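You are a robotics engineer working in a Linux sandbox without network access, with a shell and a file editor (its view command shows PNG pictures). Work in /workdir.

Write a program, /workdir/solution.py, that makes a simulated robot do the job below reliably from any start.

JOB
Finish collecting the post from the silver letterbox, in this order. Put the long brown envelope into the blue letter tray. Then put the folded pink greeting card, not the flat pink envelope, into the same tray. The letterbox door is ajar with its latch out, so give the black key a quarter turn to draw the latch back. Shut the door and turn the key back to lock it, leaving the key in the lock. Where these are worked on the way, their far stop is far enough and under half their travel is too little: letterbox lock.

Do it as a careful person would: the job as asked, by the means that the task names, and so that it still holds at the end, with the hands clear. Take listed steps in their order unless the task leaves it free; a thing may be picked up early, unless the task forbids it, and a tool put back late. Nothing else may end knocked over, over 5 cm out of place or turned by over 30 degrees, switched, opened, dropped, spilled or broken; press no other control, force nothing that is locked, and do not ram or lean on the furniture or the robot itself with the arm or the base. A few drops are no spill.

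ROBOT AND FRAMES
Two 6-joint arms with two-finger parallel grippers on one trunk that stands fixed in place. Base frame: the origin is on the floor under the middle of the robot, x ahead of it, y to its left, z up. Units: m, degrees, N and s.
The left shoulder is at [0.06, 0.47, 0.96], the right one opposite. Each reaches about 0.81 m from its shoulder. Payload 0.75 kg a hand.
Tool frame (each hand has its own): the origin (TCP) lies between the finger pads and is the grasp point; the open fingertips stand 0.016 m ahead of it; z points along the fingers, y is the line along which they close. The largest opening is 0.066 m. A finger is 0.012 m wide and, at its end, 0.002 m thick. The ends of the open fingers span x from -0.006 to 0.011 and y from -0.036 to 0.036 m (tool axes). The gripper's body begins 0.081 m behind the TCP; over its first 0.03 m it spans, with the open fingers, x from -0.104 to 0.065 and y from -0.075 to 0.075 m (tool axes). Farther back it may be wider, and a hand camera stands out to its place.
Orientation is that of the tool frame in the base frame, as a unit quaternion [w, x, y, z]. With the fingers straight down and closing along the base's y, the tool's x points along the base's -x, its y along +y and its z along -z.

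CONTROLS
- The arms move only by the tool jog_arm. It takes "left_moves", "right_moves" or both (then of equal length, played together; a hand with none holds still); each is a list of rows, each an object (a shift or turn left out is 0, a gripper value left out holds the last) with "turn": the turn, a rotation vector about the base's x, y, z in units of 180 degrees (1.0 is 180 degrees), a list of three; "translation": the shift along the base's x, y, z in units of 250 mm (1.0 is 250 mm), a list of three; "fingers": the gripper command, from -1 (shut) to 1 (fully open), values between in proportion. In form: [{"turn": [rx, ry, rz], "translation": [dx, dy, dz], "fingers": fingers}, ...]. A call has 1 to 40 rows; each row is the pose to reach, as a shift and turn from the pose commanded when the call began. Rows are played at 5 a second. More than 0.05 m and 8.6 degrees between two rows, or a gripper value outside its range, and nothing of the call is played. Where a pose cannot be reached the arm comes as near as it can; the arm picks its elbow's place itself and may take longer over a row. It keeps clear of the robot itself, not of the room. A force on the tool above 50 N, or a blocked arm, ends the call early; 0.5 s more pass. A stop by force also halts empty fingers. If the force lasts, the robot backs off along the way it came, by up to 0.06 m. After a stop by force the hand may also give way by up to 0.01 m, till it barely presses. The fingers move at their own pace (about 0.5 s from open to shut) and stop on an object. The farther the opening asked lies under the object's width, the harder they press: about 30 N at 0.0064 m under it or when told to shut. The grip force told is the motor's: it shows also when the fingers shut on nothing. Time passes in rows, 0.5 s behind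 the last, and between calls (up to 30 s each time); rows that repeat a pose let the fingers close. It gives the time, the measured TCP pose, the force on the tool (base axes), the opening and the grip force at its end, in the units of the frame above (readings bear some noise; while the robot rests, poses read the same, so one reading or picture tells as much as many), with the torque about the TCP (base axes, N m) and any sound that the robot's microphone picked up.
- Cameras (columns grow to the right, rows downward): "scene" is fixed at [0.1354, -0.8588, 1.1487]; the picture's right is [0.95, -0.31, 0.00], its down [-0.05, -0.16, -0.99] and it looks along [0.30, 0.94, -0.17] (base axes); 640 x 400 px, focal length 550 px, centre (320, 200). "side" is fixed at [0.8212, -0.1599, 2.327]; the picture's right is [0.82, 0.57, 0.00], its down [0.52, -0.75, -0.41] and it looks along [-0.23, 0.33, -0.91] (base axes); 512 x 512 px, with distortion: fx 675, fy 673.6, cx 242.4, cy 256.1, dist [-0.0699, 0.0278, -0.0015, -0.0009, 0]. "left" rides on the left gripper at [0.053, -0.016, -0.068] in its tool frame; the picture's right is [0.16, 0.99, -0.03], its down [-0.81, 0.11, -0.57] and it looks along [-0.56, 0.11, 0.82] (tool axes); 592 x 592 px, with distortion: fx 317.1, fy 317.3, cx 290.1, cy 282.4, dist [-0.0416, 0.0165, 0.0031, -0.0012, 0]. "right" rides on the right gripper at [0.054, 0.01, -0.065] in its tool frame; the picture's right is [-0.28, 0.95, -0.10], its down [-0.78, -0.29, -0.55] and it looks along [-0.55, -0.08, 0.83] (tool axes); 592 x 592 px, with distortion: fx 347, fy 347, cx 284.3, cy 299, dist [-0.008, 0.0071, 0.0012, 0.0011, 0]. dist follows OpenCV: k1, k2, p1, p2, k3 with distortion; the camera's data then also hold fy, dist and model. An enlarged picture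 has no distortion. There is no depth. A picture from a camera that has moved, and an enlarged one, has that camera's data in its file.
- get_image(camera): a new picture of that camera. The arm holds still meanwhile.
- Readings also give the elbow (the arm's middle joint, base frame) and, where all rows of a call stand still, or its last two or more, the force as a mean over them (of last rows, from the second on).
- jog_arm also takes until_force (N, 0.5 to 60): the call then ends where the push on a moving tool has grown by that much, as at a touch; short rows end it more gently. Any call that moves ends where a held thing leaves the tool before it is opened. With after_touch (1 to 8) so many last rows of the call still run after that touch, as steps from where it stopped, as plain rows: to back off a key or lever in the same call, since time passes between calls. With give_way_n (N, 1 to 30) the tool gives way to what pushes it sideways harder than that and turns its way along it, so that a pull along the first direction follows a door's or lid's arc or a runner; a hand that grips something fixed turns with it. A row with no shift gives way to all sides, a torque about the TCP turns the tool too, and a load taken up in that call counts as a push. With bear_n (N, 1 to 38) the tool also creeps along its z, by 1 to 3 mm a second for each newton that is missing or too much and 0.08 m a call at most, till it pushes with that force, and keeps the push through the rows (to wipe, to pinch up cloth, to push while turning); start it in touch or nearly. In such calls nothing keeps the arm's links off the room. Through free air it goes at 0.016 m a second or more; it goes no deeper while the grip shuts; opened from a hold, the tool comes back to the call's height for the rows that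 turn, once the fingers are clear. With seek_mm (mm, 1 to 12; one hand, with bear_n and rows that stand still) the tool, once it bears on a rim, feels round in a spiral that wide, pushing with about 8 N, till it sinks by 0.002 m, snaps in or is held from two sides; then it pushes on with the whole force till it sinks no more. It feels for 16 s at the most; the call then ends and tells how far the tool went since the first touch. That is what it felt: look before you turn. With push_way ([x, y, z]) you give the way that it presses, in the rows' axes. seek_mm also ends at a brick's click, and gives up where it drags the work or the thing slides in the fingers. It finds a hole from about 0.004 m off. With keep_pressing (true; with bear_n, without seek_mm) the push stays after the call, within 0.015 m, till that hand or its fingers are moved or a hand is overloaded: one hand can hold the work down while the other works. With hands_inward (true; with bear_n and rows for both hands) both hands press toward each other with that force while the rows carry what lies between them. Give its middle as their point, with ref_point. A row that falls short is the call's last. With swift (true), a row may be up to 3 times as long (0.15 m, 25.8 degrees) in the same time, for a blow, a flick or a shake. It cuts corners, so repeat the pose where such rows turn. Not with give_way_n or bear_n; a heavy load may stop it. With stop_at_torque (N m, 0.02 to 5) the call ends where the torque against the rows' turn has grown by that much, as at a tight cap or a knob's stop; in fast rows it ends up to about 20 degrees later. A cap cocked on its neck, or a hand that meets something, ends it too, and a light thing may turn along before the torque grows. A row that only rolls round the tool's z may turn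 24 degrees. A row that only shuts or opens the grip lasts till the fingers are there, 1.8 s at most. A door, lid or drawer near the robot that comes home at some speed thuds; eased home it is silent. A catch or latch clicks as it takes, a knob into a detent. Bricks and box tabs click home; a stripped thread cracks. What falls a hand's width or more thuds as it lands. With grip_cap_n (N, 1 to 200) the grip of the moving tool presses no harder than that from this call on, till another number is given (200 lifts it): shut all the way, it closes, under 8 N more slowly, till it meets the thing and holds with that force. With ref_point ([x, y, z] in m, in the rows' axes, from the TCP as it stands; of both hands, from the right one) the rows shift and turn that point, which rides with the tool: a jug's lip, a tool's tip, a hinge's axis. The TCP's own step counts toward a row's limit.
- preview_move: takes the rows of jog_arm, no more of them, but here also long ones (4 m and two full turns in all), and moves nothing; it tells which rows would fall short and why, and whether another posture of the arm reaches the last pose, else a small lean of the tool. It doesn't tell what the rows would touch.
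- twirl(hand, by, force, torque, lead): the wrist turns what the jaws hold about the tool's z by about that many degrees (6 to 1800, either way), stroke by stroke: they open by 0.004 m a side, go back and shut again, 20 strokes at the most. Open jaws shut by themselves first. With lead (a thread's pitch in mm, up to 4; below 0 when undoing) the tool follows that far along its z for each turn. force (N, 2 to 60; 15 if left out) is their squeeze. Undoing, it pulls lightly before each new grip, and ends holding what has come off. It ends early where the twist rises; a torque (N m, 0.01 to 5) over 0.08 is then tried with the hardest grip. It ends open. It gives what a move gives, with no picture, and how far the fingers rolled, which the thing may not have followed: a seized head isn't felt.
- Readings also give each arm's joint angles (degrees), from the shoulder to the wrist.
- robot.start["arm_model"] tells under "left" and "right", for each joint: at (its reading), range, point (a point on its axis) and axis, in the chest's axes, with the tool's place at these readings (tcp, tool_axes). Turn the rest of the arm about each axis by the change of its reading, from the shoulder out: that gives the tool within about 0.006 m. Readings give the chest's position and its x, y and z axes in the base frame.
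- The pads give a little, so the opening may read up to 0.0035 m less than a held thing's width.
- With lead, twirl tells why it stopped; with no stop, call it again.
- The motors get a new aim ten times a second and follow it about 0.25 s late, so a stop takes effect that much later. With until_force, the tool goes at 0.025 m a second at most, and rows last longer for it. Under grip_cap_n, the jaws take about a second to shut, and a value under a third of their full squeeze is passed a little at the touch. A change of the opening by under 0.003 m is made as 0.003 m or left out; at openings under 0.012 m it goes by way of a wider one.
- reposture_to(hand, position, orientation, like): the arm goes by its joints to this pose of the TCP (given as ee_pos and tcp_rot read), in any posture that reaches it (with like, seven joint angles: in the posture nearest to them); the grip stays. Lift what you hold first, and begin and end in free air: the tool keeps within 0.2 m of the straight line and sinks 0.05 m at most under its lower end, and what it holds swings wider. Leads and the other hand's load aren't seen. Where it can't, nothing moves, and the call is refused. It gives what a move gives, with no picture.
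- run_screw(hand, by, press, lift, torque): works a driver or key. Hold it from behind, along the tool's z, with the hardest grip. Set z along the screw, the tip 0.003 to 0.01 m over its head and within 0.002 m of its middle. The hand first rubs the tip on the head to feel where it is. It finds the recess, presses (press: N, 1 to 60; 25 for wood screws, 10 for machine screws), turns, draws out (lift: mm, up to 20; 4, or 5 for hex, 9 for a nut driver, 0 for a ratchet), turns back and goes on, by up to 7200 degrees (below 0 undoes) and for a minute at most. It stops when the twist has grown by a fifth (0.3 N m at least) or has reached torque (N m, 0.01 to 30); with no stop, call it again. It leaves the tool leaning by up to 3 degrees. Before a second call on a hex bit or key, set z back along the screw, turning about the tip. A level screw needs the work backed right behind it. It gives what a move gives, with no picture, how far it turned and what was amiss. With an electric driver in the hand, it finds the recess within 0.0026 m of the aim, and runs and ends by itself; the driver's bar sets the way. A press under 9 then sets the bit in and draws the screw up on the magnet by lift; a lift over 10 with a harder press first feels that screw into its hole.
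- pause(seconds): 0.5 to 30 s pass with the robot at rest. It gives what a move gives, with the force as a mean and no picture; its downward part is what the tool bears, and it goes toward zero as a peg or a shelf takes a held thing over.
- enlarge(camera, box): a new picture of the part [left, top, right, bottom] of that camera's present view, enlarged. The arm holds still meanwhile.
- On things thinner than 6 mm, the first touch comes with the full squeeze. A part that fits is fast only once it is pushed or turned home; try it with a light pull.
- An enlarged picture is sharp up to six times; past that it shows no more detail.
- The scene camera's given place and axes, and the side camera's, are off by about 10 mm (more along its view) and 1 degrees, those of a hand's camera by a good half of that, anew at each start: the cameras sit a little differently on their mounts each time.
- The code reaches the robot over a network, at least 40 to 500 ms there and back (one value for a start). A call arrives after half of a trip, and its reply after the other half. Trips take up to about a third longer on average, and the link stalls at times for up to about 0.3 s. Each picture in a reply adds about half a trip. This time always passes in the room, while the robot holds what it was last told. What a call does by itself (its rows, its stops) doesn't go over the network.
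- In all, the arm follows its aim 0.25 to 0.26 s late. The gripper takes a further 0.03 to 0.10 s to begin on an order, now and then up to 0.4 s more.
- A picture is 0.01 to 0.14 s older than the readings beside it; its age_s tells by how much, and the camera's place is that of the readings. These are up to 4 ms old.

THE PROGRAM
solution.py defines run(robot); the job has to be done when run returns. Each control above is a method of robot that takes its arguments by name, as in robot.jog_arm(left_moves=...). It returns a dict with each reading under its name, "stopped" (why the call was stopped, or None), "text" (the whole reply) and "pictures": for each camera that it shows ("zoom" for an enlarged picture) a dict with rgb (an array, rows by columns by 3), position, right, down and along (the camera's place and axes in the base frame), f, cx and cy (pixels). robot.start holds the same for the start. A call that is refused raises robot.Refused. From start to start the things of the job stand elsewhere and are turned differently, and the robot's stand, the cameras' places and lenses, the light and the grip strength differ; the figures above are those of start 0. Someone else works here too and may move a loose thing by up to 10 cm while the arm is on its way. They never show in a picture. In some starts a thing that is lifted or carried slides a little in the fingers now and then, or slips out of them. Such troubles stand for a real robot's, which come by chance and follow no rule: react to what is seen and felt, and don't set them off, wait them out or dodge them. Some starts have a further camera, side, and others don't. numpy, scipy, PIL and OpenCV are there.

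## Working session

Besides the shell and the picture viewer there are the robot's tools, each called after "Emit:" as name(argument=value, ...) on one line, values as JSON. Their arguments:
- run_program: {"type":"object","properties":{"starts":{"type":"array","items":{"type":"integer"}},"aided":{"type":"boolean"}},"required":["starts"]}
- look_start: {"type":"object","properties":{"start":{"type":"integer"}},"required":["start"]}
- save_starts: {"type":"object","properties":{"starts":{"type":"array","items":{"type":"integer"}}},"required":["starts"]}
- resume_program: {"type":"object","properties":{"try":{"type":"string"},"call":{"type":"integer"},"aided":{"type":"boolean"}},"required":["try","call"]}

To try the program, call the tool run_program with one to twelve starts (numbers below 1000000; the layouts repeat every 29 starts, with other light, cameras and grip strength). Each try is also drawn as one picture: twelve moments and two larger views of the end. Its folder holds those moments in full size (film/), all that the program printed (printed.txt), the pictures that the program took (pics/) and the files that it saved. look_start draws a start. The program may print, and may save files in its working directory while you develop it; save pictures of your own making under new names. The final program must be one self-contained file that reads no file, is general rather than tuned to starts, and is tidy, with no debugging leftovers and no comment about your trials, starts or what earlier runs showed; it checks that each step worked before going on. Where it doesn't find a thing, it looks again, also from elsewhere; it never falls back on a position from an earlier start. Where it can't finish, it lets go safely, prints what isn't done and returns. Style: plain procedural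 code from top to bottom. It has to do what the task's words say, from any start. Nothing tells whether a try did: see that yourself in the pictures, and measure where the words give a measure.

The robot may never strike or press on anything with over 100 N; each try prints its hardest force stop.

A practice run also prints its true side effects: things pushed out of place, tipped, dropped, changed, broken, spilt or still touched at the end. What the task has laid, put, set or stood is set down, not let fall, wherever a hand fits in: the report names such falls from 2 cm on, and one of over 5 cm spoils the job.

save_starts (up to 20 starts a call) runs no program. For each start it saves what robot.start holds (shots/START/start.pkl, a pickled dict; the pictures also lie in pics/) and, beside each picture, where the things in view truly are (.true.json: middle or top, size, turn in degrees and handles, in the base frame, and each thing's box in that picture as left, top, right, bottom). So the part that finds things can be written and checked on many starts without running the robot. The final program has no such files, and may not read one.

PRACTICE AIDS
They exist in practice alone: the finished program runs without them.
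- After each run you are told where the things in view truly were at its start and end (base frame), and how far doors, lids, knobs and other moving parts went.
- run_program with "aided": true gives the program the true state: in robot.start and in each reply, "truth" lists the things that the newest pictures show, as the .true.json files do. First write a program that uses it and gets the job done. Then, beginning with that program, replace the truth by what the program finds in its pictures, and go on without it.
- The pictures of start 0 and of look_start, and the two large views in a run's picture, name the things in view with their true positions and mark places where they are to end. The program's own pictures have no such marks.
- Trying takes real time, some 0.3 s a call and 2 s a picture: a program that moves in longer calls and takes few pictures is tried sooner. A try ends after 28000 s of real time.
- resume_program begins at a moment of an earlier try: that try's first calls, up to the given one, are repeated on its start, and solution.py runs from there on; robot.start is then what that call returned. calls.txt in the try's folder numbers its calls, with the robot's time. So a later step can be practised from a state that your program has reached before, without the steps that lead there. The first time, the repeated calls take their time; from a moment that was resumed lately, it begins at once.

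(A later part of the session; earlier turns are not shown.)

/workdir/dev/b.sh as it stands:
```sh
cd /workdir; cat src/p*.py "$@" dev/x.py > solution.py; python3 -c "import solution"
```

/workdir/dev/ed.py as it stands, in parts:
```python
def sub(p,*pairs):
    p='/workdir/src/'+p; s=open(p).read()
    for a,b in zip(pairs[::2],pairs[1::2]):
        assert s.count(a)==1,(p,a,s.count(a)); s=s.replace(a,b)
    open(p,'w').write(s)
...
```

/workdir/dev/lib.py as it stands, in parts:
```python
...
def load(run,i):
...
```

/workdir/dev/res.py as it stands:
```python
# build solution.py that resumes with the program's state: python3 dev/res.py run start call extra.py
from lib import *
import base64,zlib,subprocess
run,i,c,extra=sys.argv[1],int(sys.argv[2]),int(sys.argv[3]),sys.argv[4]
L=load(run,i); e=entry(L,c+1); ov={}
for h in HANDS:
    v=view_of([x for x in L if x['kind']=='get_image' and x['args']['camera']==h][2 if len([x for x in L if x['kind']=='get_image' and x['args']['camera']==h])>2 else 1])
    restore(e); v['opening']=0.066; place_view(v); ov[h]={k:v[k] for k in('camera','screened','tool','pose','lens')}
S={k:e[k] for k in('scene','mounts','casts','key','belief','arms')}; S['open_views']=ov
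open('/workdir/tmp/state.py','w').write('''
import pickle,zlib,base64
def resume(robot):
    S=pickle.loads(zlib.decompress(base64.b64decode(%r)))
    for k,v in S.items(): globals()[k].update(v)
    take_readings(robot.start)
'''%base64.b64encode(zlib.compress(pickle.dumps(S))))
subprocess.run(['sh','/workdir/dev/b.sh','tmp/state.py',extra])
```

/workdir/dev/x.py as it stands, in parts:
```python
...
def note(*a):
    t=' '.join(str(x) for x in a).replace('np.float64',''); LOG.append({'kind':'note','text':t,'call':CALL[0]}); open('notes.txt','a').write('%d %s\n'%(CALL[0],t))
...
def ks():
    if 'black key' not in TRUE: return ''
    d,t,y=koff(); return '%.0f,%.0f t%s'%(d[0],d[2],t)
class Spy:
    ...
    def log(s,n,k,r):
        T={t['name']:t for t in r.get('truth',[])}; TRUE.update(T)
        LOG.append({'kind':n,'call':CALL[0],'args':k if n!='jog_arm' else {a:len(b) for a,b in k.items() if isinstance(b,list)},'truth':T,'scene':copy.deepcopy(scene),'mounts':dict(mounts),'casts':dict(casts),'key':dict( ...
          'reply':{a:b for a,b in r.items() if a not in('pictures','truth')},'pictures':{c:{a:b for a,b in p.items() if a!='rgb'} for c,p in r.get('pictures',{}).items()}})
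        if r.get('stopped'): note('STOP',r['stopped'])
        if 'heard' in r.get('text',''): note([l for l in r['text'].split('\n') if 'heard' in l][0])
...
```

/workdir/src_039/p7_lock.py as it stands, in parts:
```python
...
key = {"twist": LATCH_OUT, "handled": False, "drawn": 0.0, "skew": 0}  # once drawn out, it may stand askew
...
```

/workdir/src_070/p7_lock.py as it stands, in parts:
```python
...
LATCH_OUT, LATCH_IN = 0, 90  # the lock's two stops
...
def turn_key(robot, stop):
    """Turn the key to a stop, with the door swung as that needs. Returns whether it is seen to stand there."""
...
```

Emit:
run_program(starts=[6048,6049,6050,6051,6052,6053,6054,6055,6056,6057,6058,6059])

```text
start 6048: the program ran to its end; ended at 269 s after 127 calls; force stops 0; side effects: none; picture: runs/075_start6048/film.png
truly, at the start (base frame, m): brown envelope middle [0.462, 0.457, 0.961], turned -47.0 degrees; in tray middle [0.18, 0.657, 0.712], turned -161.0 degrees; greeting card middle [0.444, 0.122, 0.751], turned -46.0 degrees; letterbox lock middle [0.438, 0.324, 0.817], turned to 0.0 degrees (shut 0.0, open 90.0); letterbox door middle [0.412, 0.383, 0.812], turned to 25.0 degrees (shut 0.0, open 112.0); black key middle [0.421, 0.327, 0.817], turned 18.0 degrees; letterbox middle [0.474, 0.43, 0.82], turned -47.0 degrees
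truly, at the end (base frame, m): brown envelope middle [0.204, 0.654, 0.685], turned -74.0 degrees; in tray middle [0.18, 0.657, 0.712], turned -161.0 degrees; greeting card middle [0.202, 0.614, 0.712], turned -157.0 degrees; letterbox lock middle [0.496, 0.359, 0.817], turned to 0.1 degrees (shut 0.0, open 90.0); letterbox door middle [0.445, 0.399, 0.812], turned to 0.0 degrees (shut 0.0, open 112.0)
truly, parts that move: letterbox lock turns from 0 (shut) to 90 (open) degrees: 0 at the start, 0 to 90 on the way, 0.1 at the end; letterbox door turns from 0 (shut) to 112 (open) degrees: 25 at the start, -0 to 25 on the way, 0 at the end

start 6049: the program ran to its end; ended at 223 s after 120 calls; force stops 0; side effects: none; picture: runs/075_start6049/film.png
truly, at the start (base frame, m): brown envelope middle [0.65, 0.167, 1.058], turned -85.0 degrees; in tray middle [0.621, 0.439, 0.784], turned -103.0 degrees; greeting card middle [0.349, -0.098, 0.829], turned -117.0 degrees; letterbox lock middle [0.541, 0.066, 0.9], turned to 0.0 degrees (shut 0.0, open 90.0); letterbox door middle [0.558, 0.135, 0.895], turned to 25.0 degrees (shut 0.0, open 112.0); black key middle [0.528, 0.079, 0.9], turned -20.0 degrees; letterbox middle [0.643, 0.134, 0.904], turned -85.0 degrees
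truly, at the end (base frame, m): brown envelope middle [0.656, 0.437, 0.755], turned -20.0 degrees; in tray middle [0.621, 0.439, 0.784], turned -103.0 degrees; greeting card middle [0.624, 0.419, 0.785], turned 63.0 degrees; letterbox lock middle [0.618, 0.063, 0.9], turned to 0.1 degrees (shut 0.0, open 90.0); letterbox door middle [0.6, 0.131, 0.895], turned to 0.1 degrees (shut 0.0, open 112.0)
truly, parts that move: letterbox lock turns from 0 (shut) to 90 (open) degrees: 0 at the start, 0 to 90 on the way, 0.1 at the end; letterbox door turns from 0 (shut) to 112 (open) degrees: 25 at the start, -0 to 25 on the way, 0.1 at the end

start 6050: the program ran to its end; ended at 248 s after 124 calls; force stops 0; side effects: none; picture: runs/075_start6050/film.png
truly, at the start (base frame, m): brown envelope middle [0.653, 0.057, 1.048], turned -95.0 degrees; in tray middle [0.439, 0.385, 0.778], turned 84.0 degrees; greeting card middle [0.347, -0.135, 0.821], turned 101.0 degrees; letterbox lock middle [0.528, -0.021, 0.892], turned to 0.0 degrees (shut 0.0, open 90.0); letterbox door middle [0.557, 0.043, 0.887], turned to 25.0 degrees (shut 0.0, open 112.0); black key middle [0.518, -0.006, 0.892], turned -30.0 degrees
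truly, at the end (base frame, m): brown envelope middle [0.461, 0.379, 0.748], turned -5.0 degrees; in tray middle [0.439, 0.385, 0.778], turned 84.0 degrees; greeting card middle [0.458, 0.406, 0.778], turned 160.0 degrees; letterbox lock middle [0.603, -0.046, 0.892], turned to 0.1 degrees (shut 0.0, open 90.0); letterbox door middle [0.598, 0.023, 0.887], turned to 0.0 degrees (shut 0.0, open 112.0)
truly, parts that move: letterbox lock turns from 0 (shut) to 90 (open) degrees: 0 at the start, 0 to 90 on the way, 0.1 at the end; letterbox door turns from 0 (shut) to 112 (open) degrees: 25 at the start, -0 to 25 on the way, 0 at the end

start 6051: the program ran to its end; ended at 292 s after 124 calls; force stops 0; side effects: none; picture: runs/075_start6051/film.png
truly, at the start (base frame, m): brown envelope middle [0.631, 0.071, 0.963], turned -86.0 degrees; in tray middle [0.523, 0.375, 0.713], turned -86.0 degrees; greeting card middle [0.408, -0.135, 0.753], turned 83.0 degrees; letterbox lock middle [0.529, -0.018, 0.819], turned to 0.0 degrees (shut 0.0, open 90.0); letterbox door middle [0.545, 0.044, 0.814], turned to 25.0 degrees (shut 0.0, open 112.0); black key middle [0.517, -0.006, 0.819], turned -21.0 degrees; letterbox middle [0.623, 0.043, 0.822], turned -86.0 degrees
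truly, at the end (base frame, m): brown envelope middle [0.572, 0.376, 0.686], turned 4.0 degrees; in tray middle [0.523, 0.375, 0.713], turned -86.0 degrees; greeting card middle [0.533, 0.366, 0.713], turned -102.0 degrees; letterbox lock middle [0.612, -0.022, 0.819], turned to 0.1 degrees (shut 0.0, open 90.0); letterbox door middle [0.595, 0.04, 0.814], turned to 0.1 degrees (shut 0.0, open 112.0)
truly, parts that move: letterbox lock turns from 0 (shut) to 90 (open) degrees: 0 at the start, 0 to 90 on the way, 0.1 at the end; letterbox door turns from 0 (shut) to 112 (open) degrees: 25 at the start, -0 to 25 on the way, 0.1 at the end

start 6052: the program ran to its end; ended at 253 s after 128 calls; force stops 0; side effects: none; picture: runs/075_start6052/film.png
truly, at the start (base frame, m): brown envelope middle [0.455, 0.5, 0.986], turned -43.0 degrees; in tray middle [0.181, 0.651, 0.732], turned -55.0 degrees; greeting card middle [0.426, 0.215, 0.773], turned -37.0 degrees; letterbox lock middle [0.44, 0.363, 0.84], turned to 0.0 degrees (shut 0.0, open 90.0); letterbox door middle [0.41, 0.421, 0.835], turned to 25.0 degrees (shut 0.0, open 112.0); black key middle [0.423, 0.365, 0.84], turned 22.0 degrees; letterbox middle [0.469, 0.473, 0.843], turned -43.0 degrees
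truly, at the end (base frame, m): brown envelope middle [0.16, 0.642, 0.705], turned -132.0 degrees; in tray middle [0.181, 0.651, 0.732], turned -55.0 degrees; greeting card middle [0.144, 0.63, 0.733], turned -44.0 degrees; letterbox lock middle [0.496, 0.402, 0.84], turned to 0.0 degrees (shut 0.0, open 90.0); letterbox door middle [0.441, 0.438, 0.835], turned to 0.1 degrees (shut 0.0, open 112.0); letterbox middle [0.469, 0.472, 0.843], turned -40.0 degrees; black key middle [0.48, 0.395, 0.84], turned 52.0 degrees
truly, parts that move: letterbox lock turns from 0 (shut) to 90 (open) degrees: 0 at the start, 0 to 90 on the way, 0 at the end; letterbox door turns from 0 (shut) to 112 (open) degrees: 25 at the start, -0 to 25 on the way, 0.1 at the end

start 6053: the program ran to its end; ended at 338 s after 151 calls; force stops 0; side effects: none; picture: runs/075_start6053/film.png
truly, at the start (base frame, m): brown envelope middle [0.637, -0.042, 0.94], turned -94.0 degrees; in tray middle [0.528, 0.304, 0.701], turned 33.0 degrees; greeting card middle [0.39, -0.176, 0.739], turned -9.0 degrees; letterbox lock middle [0.528, -0.112, 0.802], turned to 0.0 degrees (shut 0.0, open 90.0); letterbox door middle [0.552, -0.055, 0.798], turned to 25.0 degrees (shut 0.0, open 112.0); black key middle [0.519, -0.098, 0.802], turned -29.0 degrees; letterbox middle [0.626, -0.068, 0.805], turned -94.0 degrees
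truly, at the end (base frame, m): brown envelope middle [0.545, 0.286, 0.675], turned -43.0 degrees; in tray middle [0.528, 0.304, 0.701], turned 33.0 degrees; greeting card middle [0.522, 0.27, 0.701], turned -3.0 degrees; letterbox lock middle [0.594, -0.129, 0.802], turned to 0.0 degrees (shut 0.0, open 90.0); letterbox door middle [0.591, -0.067, 0.798], turned to 0.2 degrees (shut 0.0, open 112.0)
truly, parts that move: letterbox lock turns from 0 (shut) to 90 (open) degrees: 0 at the start, 0 to 90 on the way, 0 at the end; letterbox door turns from 0 (shut) to 112 (open) degrees: 25 at the start, -0 to 25 on the way, 0.2 at the end

start 6054: the program ran to its end; ended at 220 s after 114 calls; force stops 0; side effects: none; picture: runs/075_start6054/film.png
truly, at the start (base frame, m): brown envelope middle [0.684, -0.396, 1.074], turned -96.0 degrees; in tray middle [0.562, -0.038, 0.799], turned -47.0 degrees; greeting card middle [0.424, -0.786, 0.844], turned -17.0 degrees; letterbox lock middle [0.556, -0.474, 0.916], turned to 0.0 degrees (shut 0.0, open 90.0); letterbox door middle [0.586, -0.41, 0.91], turned to 25.0 degrees (shut 0.0, open 112.0); black key middle [0.546, -0.459, 0.915], turned -31.0 degrees
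truly, at the end (base frame, m): brown envelope middle [0.577, -0.029, 0.77], turned 18.0 degrees; in tray middle [0.562, -0.038, 0.799], turned -47.0 degrees; greeting card middle [0.585, -0.047, 0.8], turned -74.0 degrees; letterbox door middle [0.627, -0.421, 0.91], turned to 0.0 degrees (shut 0.0, open 112.0); black key middle [0.615, -0.483, 0.915], turned -2.0 degrees
truly, parts that move: letterbox lock turns from 0 (shut) to 90 (open) degrees: 0 at the start, 0 to 90 on the way, 0 at the end; letterbox door turns from 0 (shut) to 112 (open) degrees: 25 at the start, -0 to 25 on the way, 0 at the end; letter scale tare button slides from 0 (shut) to 2 (open) mm: -0 at the start, -0 to -0 on the way, -0 at the end

start 6055: the program ran to its end; ended at 201 s after 115 calls; force stops 0; side effects: none; picture: runs/075_start6055/film.png
truly, at the start (base frame, m): brown envelope middle [0.667, 0.157, 1.08], turned -89.0 degrees; in tray middle [0.421, 0.373, 0.801], turned 6.0 degrees; greeting card middle [0.302, -0.19, 0.846], turned 77.0 degrees; letterbox lock middle [0.548, 0.061, 0.919], turned to 0.0 degrees (shut 0.0, open 90.0); letterbox door middle [0.57, 0.13, 0.914], turned to 25.0 degrees (shut 0.0, open 112.0); black key middle [0.536, 0.076, 0.919], turned -24.0 degrees
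truly, at the end (base frame, m): brown envelope middle [0.415, 0.351, 0.771], turned -100.0 degrees; in tray middle [0.421, 0.373, 0.801], turned 6.0 degrees; greeting card middle [0.458, 0.336, 0.801], turned 69.0 degrees; letterbox lock middle [0.626, 0.048, 0.919], turned to 0.0 degrees (shut 0.0, open 90.0); letterbox door middle [0.614, 0.12, 0.914], turned to 0.2 degrees (shut 0.0, open 112.0)
truly, parts that move: letterbox lock turns from 0 (shut) to 90 (open) degrees: 0 at the start, 0 to 90 on the way, 0 at the end; letterbox door turns from 0 (shut) to 112 (open) degrees: 25 at the start, -0 to 25 on the way, 0.2 at the end

start 6056: the program ran to its end; ended at 316 s after 155 calls; force stops 0; side effects: none; picture: runs/075_start6056/film.png
truly, at the start (base frame, m): brown envelope middle [0.664, -0.078, 0.95], turned -92.0 degrees; in tray middle [0.525, 0.284, 0.706], turned 85.0 degrees; greeting card middle [0.304, -0.286, 0.745], turned 95.0 degrees; letterbox lock middle [0.555, -0.154, 0.809], turned to 0.0 degrees (shut 0.0, open 90.0); letterbox door middle [0.578, -0.095, 0.805], turned to 25.0 degrees (shut 0.0, open 112.0); black key middle [0.546, -0.14, 0.809], turned -27.0 degrees
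truly, at the end (base frame, m): brown envelope middle [0.553, 0.274, 0.679], turned -6.0 degrees; in tray middle [0.525, 0.284, 0.706], turned 85.0 degrees; greeting card middle [0.576, 0.266, 0.706], turned -113.0 degrees; letterbox lock middle [0.625, -0.169, 0.809], turned to 0.1 degrees (shut 0.0, open 90.0); letterbox door middle [0.618, -0.106, 0.805], turned to 0.0 degrees (shut 0.0, open 112.0)
truly, parts that move: letterbox lock turns from 0 (shut) to 90 (open) degrees: 0 at the start, 0 to 90 on the way, 0.1 at the end; letterbox door turns from 0 (shut) to 112 (open) degrees: 25 at the start, -0 to 25 on the way, 0 at the end; cabinet door turns from 0 (shut) to 115 (open) degrees: 0 at the start, 0 to 0 on the way, 0 at the end

start 6057: the program ran to its end; ended at 303 s after 153 calls; force stops 0; side effects: none; picture: runs/075_start6057/film.png
truly, at the start (base frame, m): brown envelope middle [0.67, -0.081, 0.939], turned -85.0 degrees; in tray middle [0.582, 0.216, 0.696], turned -152.0 degrees; greeting card middle [0.446, -0.282, 0.735], turned 81.0 degrees; letterbox lock middle [0.572, -0.168, 0.799], turned to 0.0 degrees (shut 0.0, open 90.0); letterbox door middle [0.587, -0.108, 0.795], turned to 25.0 degrees (shut 0.0, open 112.0); black key middle [0.561, -0.157, 0.799], turned -20.0 degrees; letterbox middle [0.663, -0.108, 0.802], turned -85.0 degrees
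truly, at the end (base frame, m): brown envelope middle [0.585, 0.178, 0.67], turned -79.0 degrees; in tray middle [0.582, 0.216, 0.696], turned -152.0 degrees; greeting card middle [0.593, 0.203, 0.697], turned -146.0 degrees; letterbox lock middle [0.642, -0.174, 0.799], turned to 0.0 degrees (shut 0.0, open 90.0); letterbox door middle [0.628, -0.113, 0.795], turned to 0.2 degrees (shut 0.0, open 112.0)
truly, parts that move: letterbox lock turns from 0 (shut) to 90 (open) degrees: 0 at the start, 0 to 90 on the way, 0 at the end; letterbox door turns from 0 (shut) to 112 (open) degrees: 25 at the start, -0 to 25 on the way, 0.2 at the end

start 6058: the program ran to its end; ended at 232 s after 124 calls; force stops 0; side effects: none; picture: runs/075_start6058/film.png
truly, at the start (base frame, m): brown envelope middle [0.636, -0.134, 0.948], turned -93.0 degrees; in tray middle [0.516, 0.169, 0.702], turned 178.0 degrees; greeting card middle [0.369, -0.207, 0.741], turned 25.0 degrees; letterbox lock middle [0.525, -0.207, 0.806], turned to 0.0 degrees (shut 0.0, open 90.0); letterbox door middle [0.549, -0.149, 0.801], turned to 25.0 degrees (shut 0.0, open 112.0); black key middle [0.515, -0.194, 0.806], turned -28.0 degrees; letterbox middle [0.625, -0.161, 0.809], turned -93.0 degrees
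truly, at the end (base frame, m): brown envelope middle [0.51, 0.159, 0.675], turned -109.0 degrees; in tray middle [0.516, 0.169, 0.702], turned 178.0 degrees; greeting card middle [0.485, 0.158, 0.702], turned 91.0 degrees; letterbox lock middle [0.598, -0.223, 0.805], turned to 8.8 degrees (shut 0.0, open 90.0); letterbox door middle [0.591, -0.16, 0.801], turned to 0.2 degrees (shut 0.0, open 112.0)
truly, parts that move: letterbox lock turns from 0 (shut) to 90 (open) degrees: 0 at the start, 0 to 90 on the way, 8.8 at the end; letterbox door turns from 0 (shut) to 112 (open) degrees: 25 at the start, -0 to 25 on the way, 0.2 at the end

start 6059: the program ran to its end; ended at 304 s after 134 calls; force stops 0; side effects: none; picture: runs/075_start6059/film.png
truly, at the start (base frame, m): brown envelope middle [0.448, 0.499, 0.957], turned -46.0 degrees; in tray middle [0.153, 0.638, 0.71], turned 79.0 degrees; greeting card middle [0.493, 0.233, 0.75], turned 78.0 degrees; letterbox lock middle [0.426, 0.368, 0.815], turned to 0.0 degrees (shut 0.0, open 90.0); letterbox door middle [0.4, 0.425, 0.81], turned to 25.0 degrees (shut 0.0, open 112.0); black key middle [0.41, 0.37, 0.815], turned 19.0 degrees; letterbox middle [0.46, 0.473, 0.818], turned -46.0 degrees
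truly, at the end (base frame, m): brown envelope middle [0.111, 0.672, 0.684], turned 167.0 degrees; in tray middle [0.153, 0.638, 0.71], turned 79.0 degrees; greeting card middle [0.109, 0.618, 0.711], turned -13.0 degrees; letterbox lock middle [0.486, 0.405, 0.815], turned to 0.0 degrees (shut 0.0, open 90.0); letterbox door middle [0.436, 0.445, 0.81], turned to 0.0 degrees (shut 0.0, open 112.0); letterbox middle [0.465, 0.475, 0.818], turned -45.0 degrees
truly, parts that move: letterbox lock turns from 0 (shut) to 90 (open) degrees: 0 at the start, 0 to 90 on the way, 0 at the end; letterbox door turns from 0 (shut) to 112 (open) degrees: 25 at the start, -0 to 25 on the way, 0 at the end
```

```bash
cd /workdir && python3 dev/g.py 075
```

```text
6048/16  19El 43Cl 69P 83K 107K  LNone DNone
6049/17  16El 39Cl 76K 99K  LNone DNone
6050/18  16El 39Cl 79K 102K 118A  LNone DNone
6051/19  16El 39Cl 75K 105K  LNone DNone
6052/20  19El 42Cl 68P 83K 107K  LNone DNone
6053/21  16El 40Cr 65Cl 93P 108K 130K  LNone DNone
6054/22  16Er 39Cr 73K 95K  LNone DNone
6055/23  16El 39Cl 73K 95K  LNone DNone
6056/24  16El 39Cr 65Cl 111K 135K  LNone DNone
6057/25  16El 39Cr 65Cl 109K 132K  LNone DNone
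6058/26  22El 46Cl 82K 104K  LNone DNone
6059/27  19El 50Cl 77P 91K 113K  LNone DNone
```

```bash
cd /workdir; cat src/p7_lock.py; sed -n '/^82 held/,$p' runs/075_start6058/notes.txt | cut -c1-110 | tr '\n' ';'
```

```text
# ---------------------------------------------------------------- the lock

LATCH_OUT, LATCH_IN = 0, 90  # the lock's two stops
WORKING_ANGLES = {LATCH_IN: (16, 12, 20), LATCH_OUT: (-1.2,)}  # the door's, for turning to each stop
STIFF_PRY = 14  # a lock that twists the bow this far between the fingers is stiff


def ajar():
    return wrap(heading(scene["box"][:, 0]) - heading(scene["door"][:, 0]))


def box_behind(door, angle):
    """The box's pose if its door stands ajar by that angle."""
    return door @ shift(*scene["scale"] * DOOR_HINGE) @ turn(Z, angle) @ shift(*-scene["scale"] * BOX_HINGE)


def expect_door(door, angle):
    suppose("door", door)
    scene["box"] = box_behind(scene["door"], angle)


def observe_door(view):
    """Learn the door's place from a view. Returns its pose as that view shows it, or None."""
    angle = ajar()
    for guess in door_guesses(view, scene["door"]):
        door, match, quality = find_door(view, guess)
        note("door", round(quality, 2), six(scene["door"], door))
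        if quality > 0.63:
            expect_door(door, angle)
            learn({"view": view, "name": "door", "match": match, "pose": door})
            place_view(view)
            return find_door(view, scene["door"])[0]
    return None


def observe_box(view, door):
    """Learn the box's heading: that along which the lines on its top run. Returns whether they show."""
    light = np.log(view["smooth"].mean(axis=2) + 15)
    hidden = np.float32(view["blind"] | grow(silhouette(view, door, [scene["scale"] * box_corners(*DOOR_EXTENT)]), 3))
    x, y = np.meshgrid(np.arange(-0.1, 0.07, 0.001), np.linspace(-0.08, 0.08, 50))
    top = scene["scale"] * np.stack([x, y, 0 * x + BOX_HALF[2]], axis=-1)
    angles, scores = np.arange(-6, 60, 0.5), []
    for angle in angles:
        pixels = project(view, apply(box_behind(door, angle), top))
        slopes = np.clip(np.gradient(sample(light, pixels), axis=1), -0.08, 0.08) * (sample(hidden, pixels, 1.0) == 0)
        scores.append(np.sum(slopes.mean(axis=0) ** 2))
    note("BOX", angles[np.argmax(scores)], "%.1f" % (max(scores) / np.median(scores)), state())
    if max(scores) < 2.7 * np.median(scores):
        return False
    scene["box"] = box_behind(scene["door"], angles[np.argmax(scores)])
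    return True


def observe_key(view, door):
    """Learn the key's twist from its dark bow. Returns whether the bow shows in front of the lock."""
    rim = ring(BOW_RADIUS, 20)
    bow = scene["scale"] * (KEY_BOW + np.vstack([rim + [0, 0, side * BOW_THICKNESS / 2] for side in (-1, 1)]))
    middle = apply(door, bow.mean(axis=0))
    zoom = 3000 * np.linalg.norm(middle - view["pose"][:3, 3]) / view["lens"][0, 0]
    warp = np.diag([zoom, zoom, 1])
    warp[:2, 2] = 80 - zoom * project(view, middle)
    dark = cv2.warpAffine(-brightness(view), warp[:2], (160, 160), borderMode=cv2.BORDER_REPLICATE)
    crop = dict(view, lens=warp @ view["lens"], rgb=dark)
    scores = {}
    for twist in range(-30, 121, 3):
        shape = np.float32(silhouette(crop, door @ turn(X, twist), [bow]))[3:-3, 3:-3]
        shape -= cv2.GaussianBlur(shape, (0, 0), 6)
        scores[twist] = cv2.matchTemplate(dark, shape, cv2.TM_CCORR).max() / (np.linalg.norm(shape) + 1e-6)
    key["twist"] = max(scores, key=scores.get)
    note("KEY", key["twist"], round(max(scores.values())), state())
    return scores[key["twist"]] > 8


def look_at_letterbox(robot, plan):
    """Look down on the letterbox with the hand of a plan. Returns whether it was found."""
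    hand = plan["hand"]
    park(robot, OTHER[hand])
    corners = apply(scene["box"], scene["scale"] * box_corners((-0.09, -0.09, -0.07), (0.03, 0.09, 0.14)))
    found = False
    for posture, eye in ((plan["joints"][0], (-0.27, 0, 0.27)), (overlooking(hand, corners[0]), (-0.27, 0, 0.3)),
                         (overlooking(hand, corners[0]), (-0.35, -0.08, 0.33))):
        travel(robot, hand, viewpoint(open_views[hand], corners, posture, eye=apply(scene["box"], eye)),
               opening=FULL_OPENING)
        view = take_view(robot, hand)
        door = observe_door(view)
        found |= door is not None
        if door is not None and observe_box(view, door):
            break
    return found


def look_at_key(robot, hand):
    """Look at door and key from close by. Returns the door's pose as seen, or None."""
    view = take_view(robot, hand)
    door = observe_door(view)
    if door is None or not observe_key(view, door):
        return None
    return shift(*door[:3, 3]) @ turn(Z, heading(scene["door"][:, 0]))


def push_door(robot, plan):
    """Swing the door by pushing it with the fingertips."""
    hand, pushed = plan["hand"], swung(scene["door"], plan["swing"])
    before = scene["door"] @ shift(-0.03) @ plan["grip"]
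    note("push", hand, round(plan["cost"], 1), plan["index"])
    if travel(robot, hand, plan["joints"][0], opening=0.0) and settle(robot, hand, before, 0.004):
        glide(robot, hand, pushed @ plan["grip"], 0.004)
        expect_door(pushed, ajar() - plan["swing"])
        glide(robot, hand, before, 0.006)


def pry_angle(hand, thickness):
    """How far the hand is twisted against the bow, by how far the bow has pried the fingers open."""
    return np.interp(arms[hand]["opening"] - thickness, (0, 0.001, 0.003, 0.007, 0.012), (0, 13, 19, 32, 44))


def let_go(robot, hand):
    """Open the fingers round the key.

    Near the locked position the key is free to rattle out, so the upper finger beds it in its slot.
    """
    if key["twist"] < 20:
        held = arms[hand]["pose"]
        for opening, lower in ((0.0, 0.005), (0.005, 0.0055), (0.0085, 0.0065)):
            glide(robot, hand, shift(z=-lower) @ held, 0.004, opening)
        glide(robot, hand, held, 0.0007)


def twist_to(robot, plan, twist, lags, swing=0.0):
    """Twist the pinched key, swinging the door meanwhile. Returns whether the move ran to its end.

    The move is brisk, because the letterbox creeps about for as long as a stiff lock rocks it.
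    """
    hand, door, lean = plan["hand"], scene["door"], plan["lean"]
    arm = arms[hand]
    start = key["twist"] + difference(key_pose(door, key["twist"], lean), arm["pose"])[1] @ door[:3, 0]
    span, key["twist"] = abs(twist - start), twist
    poses = np.array([key_pose(swung(door, part * swing), start + part * (twist - start), lean,
                               lag=np.interp(part * span, (0, min(span, 50)), lags))
                      for part in np.linspace(0, 1, int(span / 7) + 2)])
    poses[:, :3, 3] += arm["pose"][:3, 3] - poses[0, :3, 3]
    path = np.unwrap(joints_for(hand, poses, np.sign(arm["joints"][4])), period=360, axis=0)
    return follow(robot, hand, arm["joints"] + path[1:] - path[0], swift=True)


def twist_key(robot, plan, stop):
    """Turn the pinched key to a stop, unless it jams, and untwist. Returns whether it got there."""
    hand, way = plan["hand"], np.sign(stop - 45)
    thickness, pry = arms[hand]["opening"], 0
    lack = way * (stop - key["twist"]) + KEY_PLAY + key.get("pry", 0)  # what the lock still has to turn
    step = 150 if key.get("pry", 0) > STIFF_PRY else 52
    while True:
        step = min(step, lack + 5, way * (plan["reach"] - key["twist"]))
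        pressing = min(step / 60, 1.5) if stop == LATCH_OUT and lack > 35 else 0  # till the latch is behind the frame
        if not twist_to(robot, plan, key["twist"] + way * step, (way * pry, way * key.get("pry", 0)), pressing):
            return False
        pry = pry_angle(hand, thickness)
        note("t%.0f w%.1f" % (key["twist"], arms[hand]["opening"] * 1000), state())
        lack = way * (stop - key["twist"]) + KEY_PLAY + key.setdefault("pry", pry)
        if lack < -2 or pry > max(key["pry"] + 7, STIFF_PRY) or way * (plan["reach"] - key["twist"]) < 1:
            break
        step = 150 if key["pry"] > STIFF_PRY else 20
    if twist_to(robot, plan, stop if lack < 4 else key["twist"] - way * (KEY_PLAY + pry), (way * pry, 0)):
        let_go(robot, hand)
    return lack < 4


def stroke(robot, plan, door, stop):
    """Pinch the key, swing the door by it as planned, turn it and let go. Returns if it met the stop."""
    hand, lean, turned = plan["hand"], plan["lean"], False
    set_opening(robot, hand, 0.035)
    if settle(robot, hand, key_pose(door, key["twist"], lean), 0.001):
        set_opening(robot, hand, 0.0)
        note("held", arms[hand]["opening"], 1000 * key["aside"])
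        if 0.002 < arms[hand]["opening"] < 0.008:
            door = swung(door, plan["swing"])
            expect_door(door, max(0, ajar() - plan["swing"]))
            if glide(robot, hand, key_pose(door, key["twist"], lean), 0.004):
                turned = twist_key(robot, plan, stop)
        else:  # the fingers met short of the bow, or on the lock's bezel behind it
            key["ahead"] += 0.003 * np.sign(arms[hand]["opening"] - BOW_THICKNESS)
        loose = np.interp(arms[hand]["opening"], (0.002, 0.003, 0.012, 0.02), (0.016, 0.025, 0.025, 0.035))
        set_opening(robot, hand, loose)
    glide(robot, hand, arms[hand]["pose"] @ shift(z=-KEY_READY), 0.006)
    set_opening(robot, hand, FULL_OPENING)
    return turned


def plan_turning(stop):
    """The next move towards having the lock at a stop and the door as that needs: a stroke or a push."""
    door, angles = scene["door"], WORKING_ANGLES[stop]
    goal = stop + np.sign(stop - 45) * (KEY_PLAY + key.get("pry", 28) + 10)
    plans = [plan_stroke(door, max(0, ajar() - angle), key["twist"], goal) for angle in angles]
    plan = min(plans, key=lambda plan: plan["cost"] - 0.6 * (plan is plans[0]))
    note("stroke", plan["hand"], plan["lean"], round(plan["reach"]), round(plan["cost"], 1), "ajar", round(ajar(), 1))
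    swing = ajar() - max(0, min(angles) - 2)
    if swing > 7 and plan["cost"] > PUSH_COST + plan_stroke(swung(door, swing), 0, key["twist"], goal)["cost"]:
        return plan_push(door, swing)
    return plan


def turn_key(robot, stop):
    """Turn the key to a stop, with the door swung as that needs. Returns whether it is seen to stand there."""
    for _ in range(8):
        if not look_at_letterbox(robot, plan_turning(stop)):
            return False
        plan = plan_turning(stop)
        hand, planned = plan["hand"], key["twist"]
        if plan["cost"] >= IMPOSSIBLE:
            return False
        park(robot, OTHER[hand])
        if "grip" in plan:
            push_door(robot, plan)
        elif travel(robot, hand, plan["joints"][0], opening=FULL_OPENING):
            settle(robot, hand, key_pose(scene["door"], planned, plan["lean"], KEY_READY), 0.003)
            door = look_at_key(robot, hand)
            if door is not None and abs(key["twist"] - planned) < 20:
                turned = stroke(robot, plan, door, stop)
                door = look_at_key(robot, hand)
                if door is not None:
                    slide = apply(inverse(arms[hand]["pose"]) @ door, scene["scale"] * KEY_BOW)[0]
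                    note("s%.0f/1" % (1000 * slide))
                    if turned and abs(key["twist"] - stop) < 13:
                        return True
                    key["aside"] = np.clip(key["aside"] + 0.001 * np.sign(slide) * (abs(slide) > 0.008), -0.002, 0.001)
    return False


def lock_letterbox(robot):
    """Draw the latch back, shut the door and lock it. Returns whether it is seen shut with the key in."""
    for _ in range(2):
        if not (turn_key(robot, LATCH_IN) and turn_key(robot, LATCH_OUT)
                and look_at_letterbox(robot, plan_turning(LATCH_OUT))):
            return False
        if ajar() < 4:
            return True
    return False
82 held 0.0042 0.0;84 t52 w4.9 LNone DNone;85 t72 w5.0 LNone DNone;86 t92 w5.0 LNone DNone;87 t112 w5.0 LNone DNone;88 t121 w6.0 LNone DNone;94 door 0.9 [-1, -1, 0, 0, 1, -2];94 chi0;94 KEY 93 17 LNone DNone;94 s1/1;94 stroke right ((0, 0), (0, 0)) -36 0.0 ajar 15.1;97 door 0.91 [1, 0, -1, 0, 0, 0];97 chi0;97 BOX 16.5 4.0 LNone DNone;97 stroke right ((0, 0), (0, 0)) -36 0.0 ajar 16.5;98 ~53/-0;99 ~1/0;101 door 0.91 [-1, 0, 0, 0, 1, 0];101 chi0;101 KEY 93 16 LNone DNone;102 ~1/39;103 ~1/1;104 held 0.0042 0.0;105 heard: thud;106 t41 w5.0 LNone DNone;107 t21 w5.0 LNone DNone;108 t1 w4.9 LNone DNone;109 t-19 w6.2 LNone DNone;110 t-31 w7.4 LNone DNone;120 door 0.86 [9, 0, 0, 0, 0, 2];120 chi0;120 KEY 9 16 LNone DNone;120 s-5/1;120 stroke right ((0, 0), (0, 0)) -36 0.0 ajar 0.0;123 door 0.9 [1, -1, 0, 0, -1, 0];123 chi0;123 BOX 0.0 5.9 LNone DNone;124 END None LNone DNone ;
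```

```bash
cd /workdir && python3 - <<'EOF'
import glob,re,collections
last=collections.Counter(); pairs=[]
for f in sorted(glob.glob('runs/0[4-7]*_start*/notes.txt')):
    run=f.split('/')[1][:3]
    if run<'047': continue
    K=re.findall(r'KEY (-?\d+) \d+ L(\S+) D(\S+)',open(f).read())
    if K and 'END None' in open(f).read():
        last[int(K[-1][0])]+=1
        if abs(int(K[-1][0]))>4 or (K[-1][1]!='None' and float(K[-1][1])>2): print(f.split('/')[1],K[-1])
    pairs+=[(float(l),int(k)) for k,l,d in K if l!='None' and 1<float(l)<30]
print(sorted(last.items())); print(sorted(pairs))
EOF
```

```text
048_start301 ('3', '3.1', '0.0')
049_start316 ('9', '7.4', '0.1')
051_start5003 ('6', '1.0', '0.1')
057_start5029 ('6', '0.0', '0.0')
058_start5031 ('12', '0.0', '0.2')
061_start5053 ('6', '0.0', '0.1')
063_start6010 ('6', 'None', 'None')
064_start6012 ('6', 'None', 'None')
064_start6017 ('6', 'None', 'None')
075_start6058 ('9', 'None', 'None')
[(-3, 1), (0, 71), (3, 55), (6, 6), (9, 2), (12, 1)]
[(1.2, 3), (1.2, 3), (1.7, 3), (1.7, 3), (2.8, 3), (2.8, 3), (3.1, 3), (3.1, 3), (3.1, 6), (4.0, 3), (4.0, 3), (4.1, 3), (4.1, 6), (4.2, 6), (4.4, 3), (4.4, 6), (4.5, 3), (4.5, 6), (5.2, 3), (5.2, 3), (5.3, 3), (5.8, 6), (5.8, 12), (6.2, 6), (6.2, 6), (6.5, 6), (6.5, 12), (6.6, 9), (6.6, 12), (7.4, 9), (8.8, 9), (8.8, 9), (8.8, 12), (8.8, 12), (9.1, 9), (9.1, 18), (10.2, 9), (10.2, 15), (10.3, 9), (10.3, 15), (10.8, 12), (10.8, 15), (15.1, 12), (15.1, 15), (18.7, 21)]
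```

```bash
cd /workdir && for r in 049_start316 056_start5014 059_start5043 060_start5072 048_start301; do echo "== $r"; grep -E "^[0-9]+ (t-?[0-9]+ w|KEY|held)" runs/$r/notes.txt | tail -7 | tr '\n' ';'; echo; done; python3 - <<'EOF'
import pickle
L=pickle.load(open('/workdir/runs/049_start316/log.pkl','rb')); T={}
o=[]
for e in L:
    if e['kind']=='note': continue
    T.update(e['truth'])
    if e['kind']=='jog_arm': o.append('%d w%.1f L%s'%(e['call'],1000*e['reply']['right_grip_width'],T['letterbox lock']['now']))
print(o[-16:])
EOF
```

```text
== 049_start316
95 KEY 90 15 L86.3 D15.6;100 held 0.0041 0.0;102 t38 w5.2 L67.8 D0.0;103 t18 w5.5 L48.7 D0.0;104 t-2 w5.5 L28.5 D0.0;105 t-22 w5.5 L9.3 D0.1;114 KEY 9 12 L7.4 D0.1;
== 056_start5014
110 held 0.0041 0.0;112 t44 w4.1 L56.0 D-0.0;113 t24 w4.1 L36.8 D-0.0;114 t4 w4.1 L17.3 D-0.0;115 t-16 w4.1 L-0.0 D0.0;116 t-22 w4.6 L-0.0 D-0.0;125 KEY 3 14 L0.0 D0.0;
== 059_start5043
110 held 0.0042 0.0;112 t41 w4.5 L65.7 D0.0;113 t21 w4.5 L45.8 D0.0;114 t1 w4.5 L25.7 D0.0;115 t-19 w4.5 L5.2 D-0.0;116 t-30 w5.1 L-0.0 D0.2;125 KEY 3 14 L0.0 D0.1;
== 060_start5072
80 held 0.0041 0.0;82 t44 w4.6 L68.5 D0.0;83 t24 w4.6 L48.9 D0.0;84 t4 w4.6 L28.5 D0.0;85 t-16 w4.6 L8.3 D-0.0;86 t-30 w5.2 L-0.0 D0.2;95 KEY 3 13 L0.0 D0.2;
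== 048_start301
73 t52 w5.6 L21.1 D9.6;74 t121 w6.0 L89.6 D8.9;79 KEY 90 16 L90.0 D8.0;86 KEY 90 13 L90.0 D8.0;90 held 0.0042 0.0;92 t-31 w7.2 L5.8 D0.0;101 KEY 3 14 L3.1 D0.0;
['101 w4.1 L86.3', '102 w5.2 L67.8', '103 w5.5 L48.7', '104 w5.5 L28.5', '105 w5.5 L9.3', '106 w4.1 L8.7', '107 w4.1 L8.7', '108 w5.5 L7.4', '109 w9.2 L7.4', '110 w8.7 L7.4', '111 w24.6 L7.4', '112 w24.6 L7.4', '113 w65.8 L7.4', '115 w65.8 L7.4', '116 w65.8 L7.4', '118 w65.8 L7.4']
```

```bash
cd /workdir && python3 - <<'EOF'
import sys; sys.path.insert(0,'dev')
from ed import sub
sub('p7_lock.py','''is seen to stand there."""
    for _ in range(8):''','''is seen to stand there."""
    exactly = stop == LATCH_OUT
    for _ in range(8):''',
'''                    if turned and abs(key["twist"] - stop) < 13:
                        return True
''','''                    short = abs(key["twist"] - stop)
                    if turned and exactly and 7 < short < 13:  # one more stroke, which goes that much further
                        key["pry"] += short
                        exactly = False
                    elif turned and short < 13:
                        return True
''')
EOF
cat > dev/e27.py <<'EOF'
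def run(robot):
    resume(robot); key['pry']+=9
    note('EXP',key,turn_key(robot,LATCH_OUT),ks())
EOF
python3 dev/res.py 075 6058 120 dev/e27.py
```

```text
(no output)
```

Emit:
resume_program(try="075_start6058", call=121, aided=true)

```text
start 6058: the program ran to its end; ended at 263 s after 25 calls; force stops 0; side effects: none; picture: runs/076_start6058/film.png
truly, at the start (base frame, m): brown envelope middle [0.636, -0.134, 0.948], turned -93.0 degrees; in tray middle [0.516, 0.169, 0.702], turned 178.0 degrees; greeting card middle [0.369, -0.207, 0.741], turned 25.0 degrees; letterbox lock middle [0.525, -0.207, 0.806], turned to 0.0 degrees (shut 0.0, open 90.0); letterbox door middle [0.549, -0.149, 0.801], turned to 25.0 degrees (shut 0.0, open 112.0); black key middle [0.515, -0.194, 0.806], turned -28.0 degrees; letterbox middle [0.625, -0.161, 0.809], turned -93.0 degrees
truly, at the end (base frame, m): brown envelope middle [0.51, 0.159, 0.675], turned -109.0 degrees; in tray middle [0.516, 0.169, 0.702], turned 178.0 degrees; greeting card middle [0.485, 0.158, 0.702], turned 91.0 degrees; letterbox lock middle [0.604, -0.224, 0.806], turned to 0.0 degrees (shut 0.0, open 90.0); letterbox door middle [0.595, -0.161, 0.801], turned to 0.2 degrees (shut 0.0, open 112.0); black key middle [0.589, -0.217, 0.806], turned 5.0 degrees; letterbox middle [0.638, -0.159, 0.809], turned -88.0 degrees; kitchen roll middle [0.791, -0.149, 0.787], turned 158.0 degrees; rubber stamp middle [0.848, -0.31, 0.708], turned -68.0 degrees; ink pad middle [0.523, -0.557, 0.678], turned -84.0 degrees
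truly, parts that move: letterbox lock turns from 0 (shut) to 90 (open) degrees: 0 at the start, 0 to 90 on the way, 0 at the end; letterbox door turns from 0 (shut) to 112 (open) degrees: 25 at the start, -0 to 25 on the way, 0.2 at the end
```

```bash
cd /workdir && cut -c1-150 $(ls -d runs/07*_start6058 | tail -1)/notes.txt | tr '\n' ';'
```

```text
0 stroke right ((0, 0), (0, 0)) -45 0.1 ajar 0.0;1 ASTRAY [ 81.  54.  14. -23. 104. -74.] [ 72.  23.  87. -69.  94. -10.] ['an: row 12 (row 12: the arm is stretched; short by 0.012 m and 5.0 degrees);5 door 0.9 [1, -1, 0, 0, -1, 0];5 chi0;5 BOX 0.0 5.7 L8.8 D0.2;5 stroke right ((0, 0), (0, 0)) -45 0.1 ajar 0.0;6 ~47/-0;7 ~2/-1;9 door 0.84 [-1, 1, 1, 0, 0, 0];9 chi0;9 KEY 12 14 L8.8 D0.2;10 ~3/38;11 ~1/-1;12 ~1/-1;13 held 0.0042 0.0;15 t-40 w7.8 L-0.0 D0.2;25 door 0.87 [3, -1, 1, 0, 0, 1];25 chi0;25 KEY 3 14 L0.0 D0.2;25 s-0/1;25 EXP {'twist': 3, 'aside': 0.0, 'ahead': 0.01, 'pry': (18.1)} True -2,0 t2;
```

```bash
cd /workdir && sh dev/b.sh
```

```text
(no output)
```

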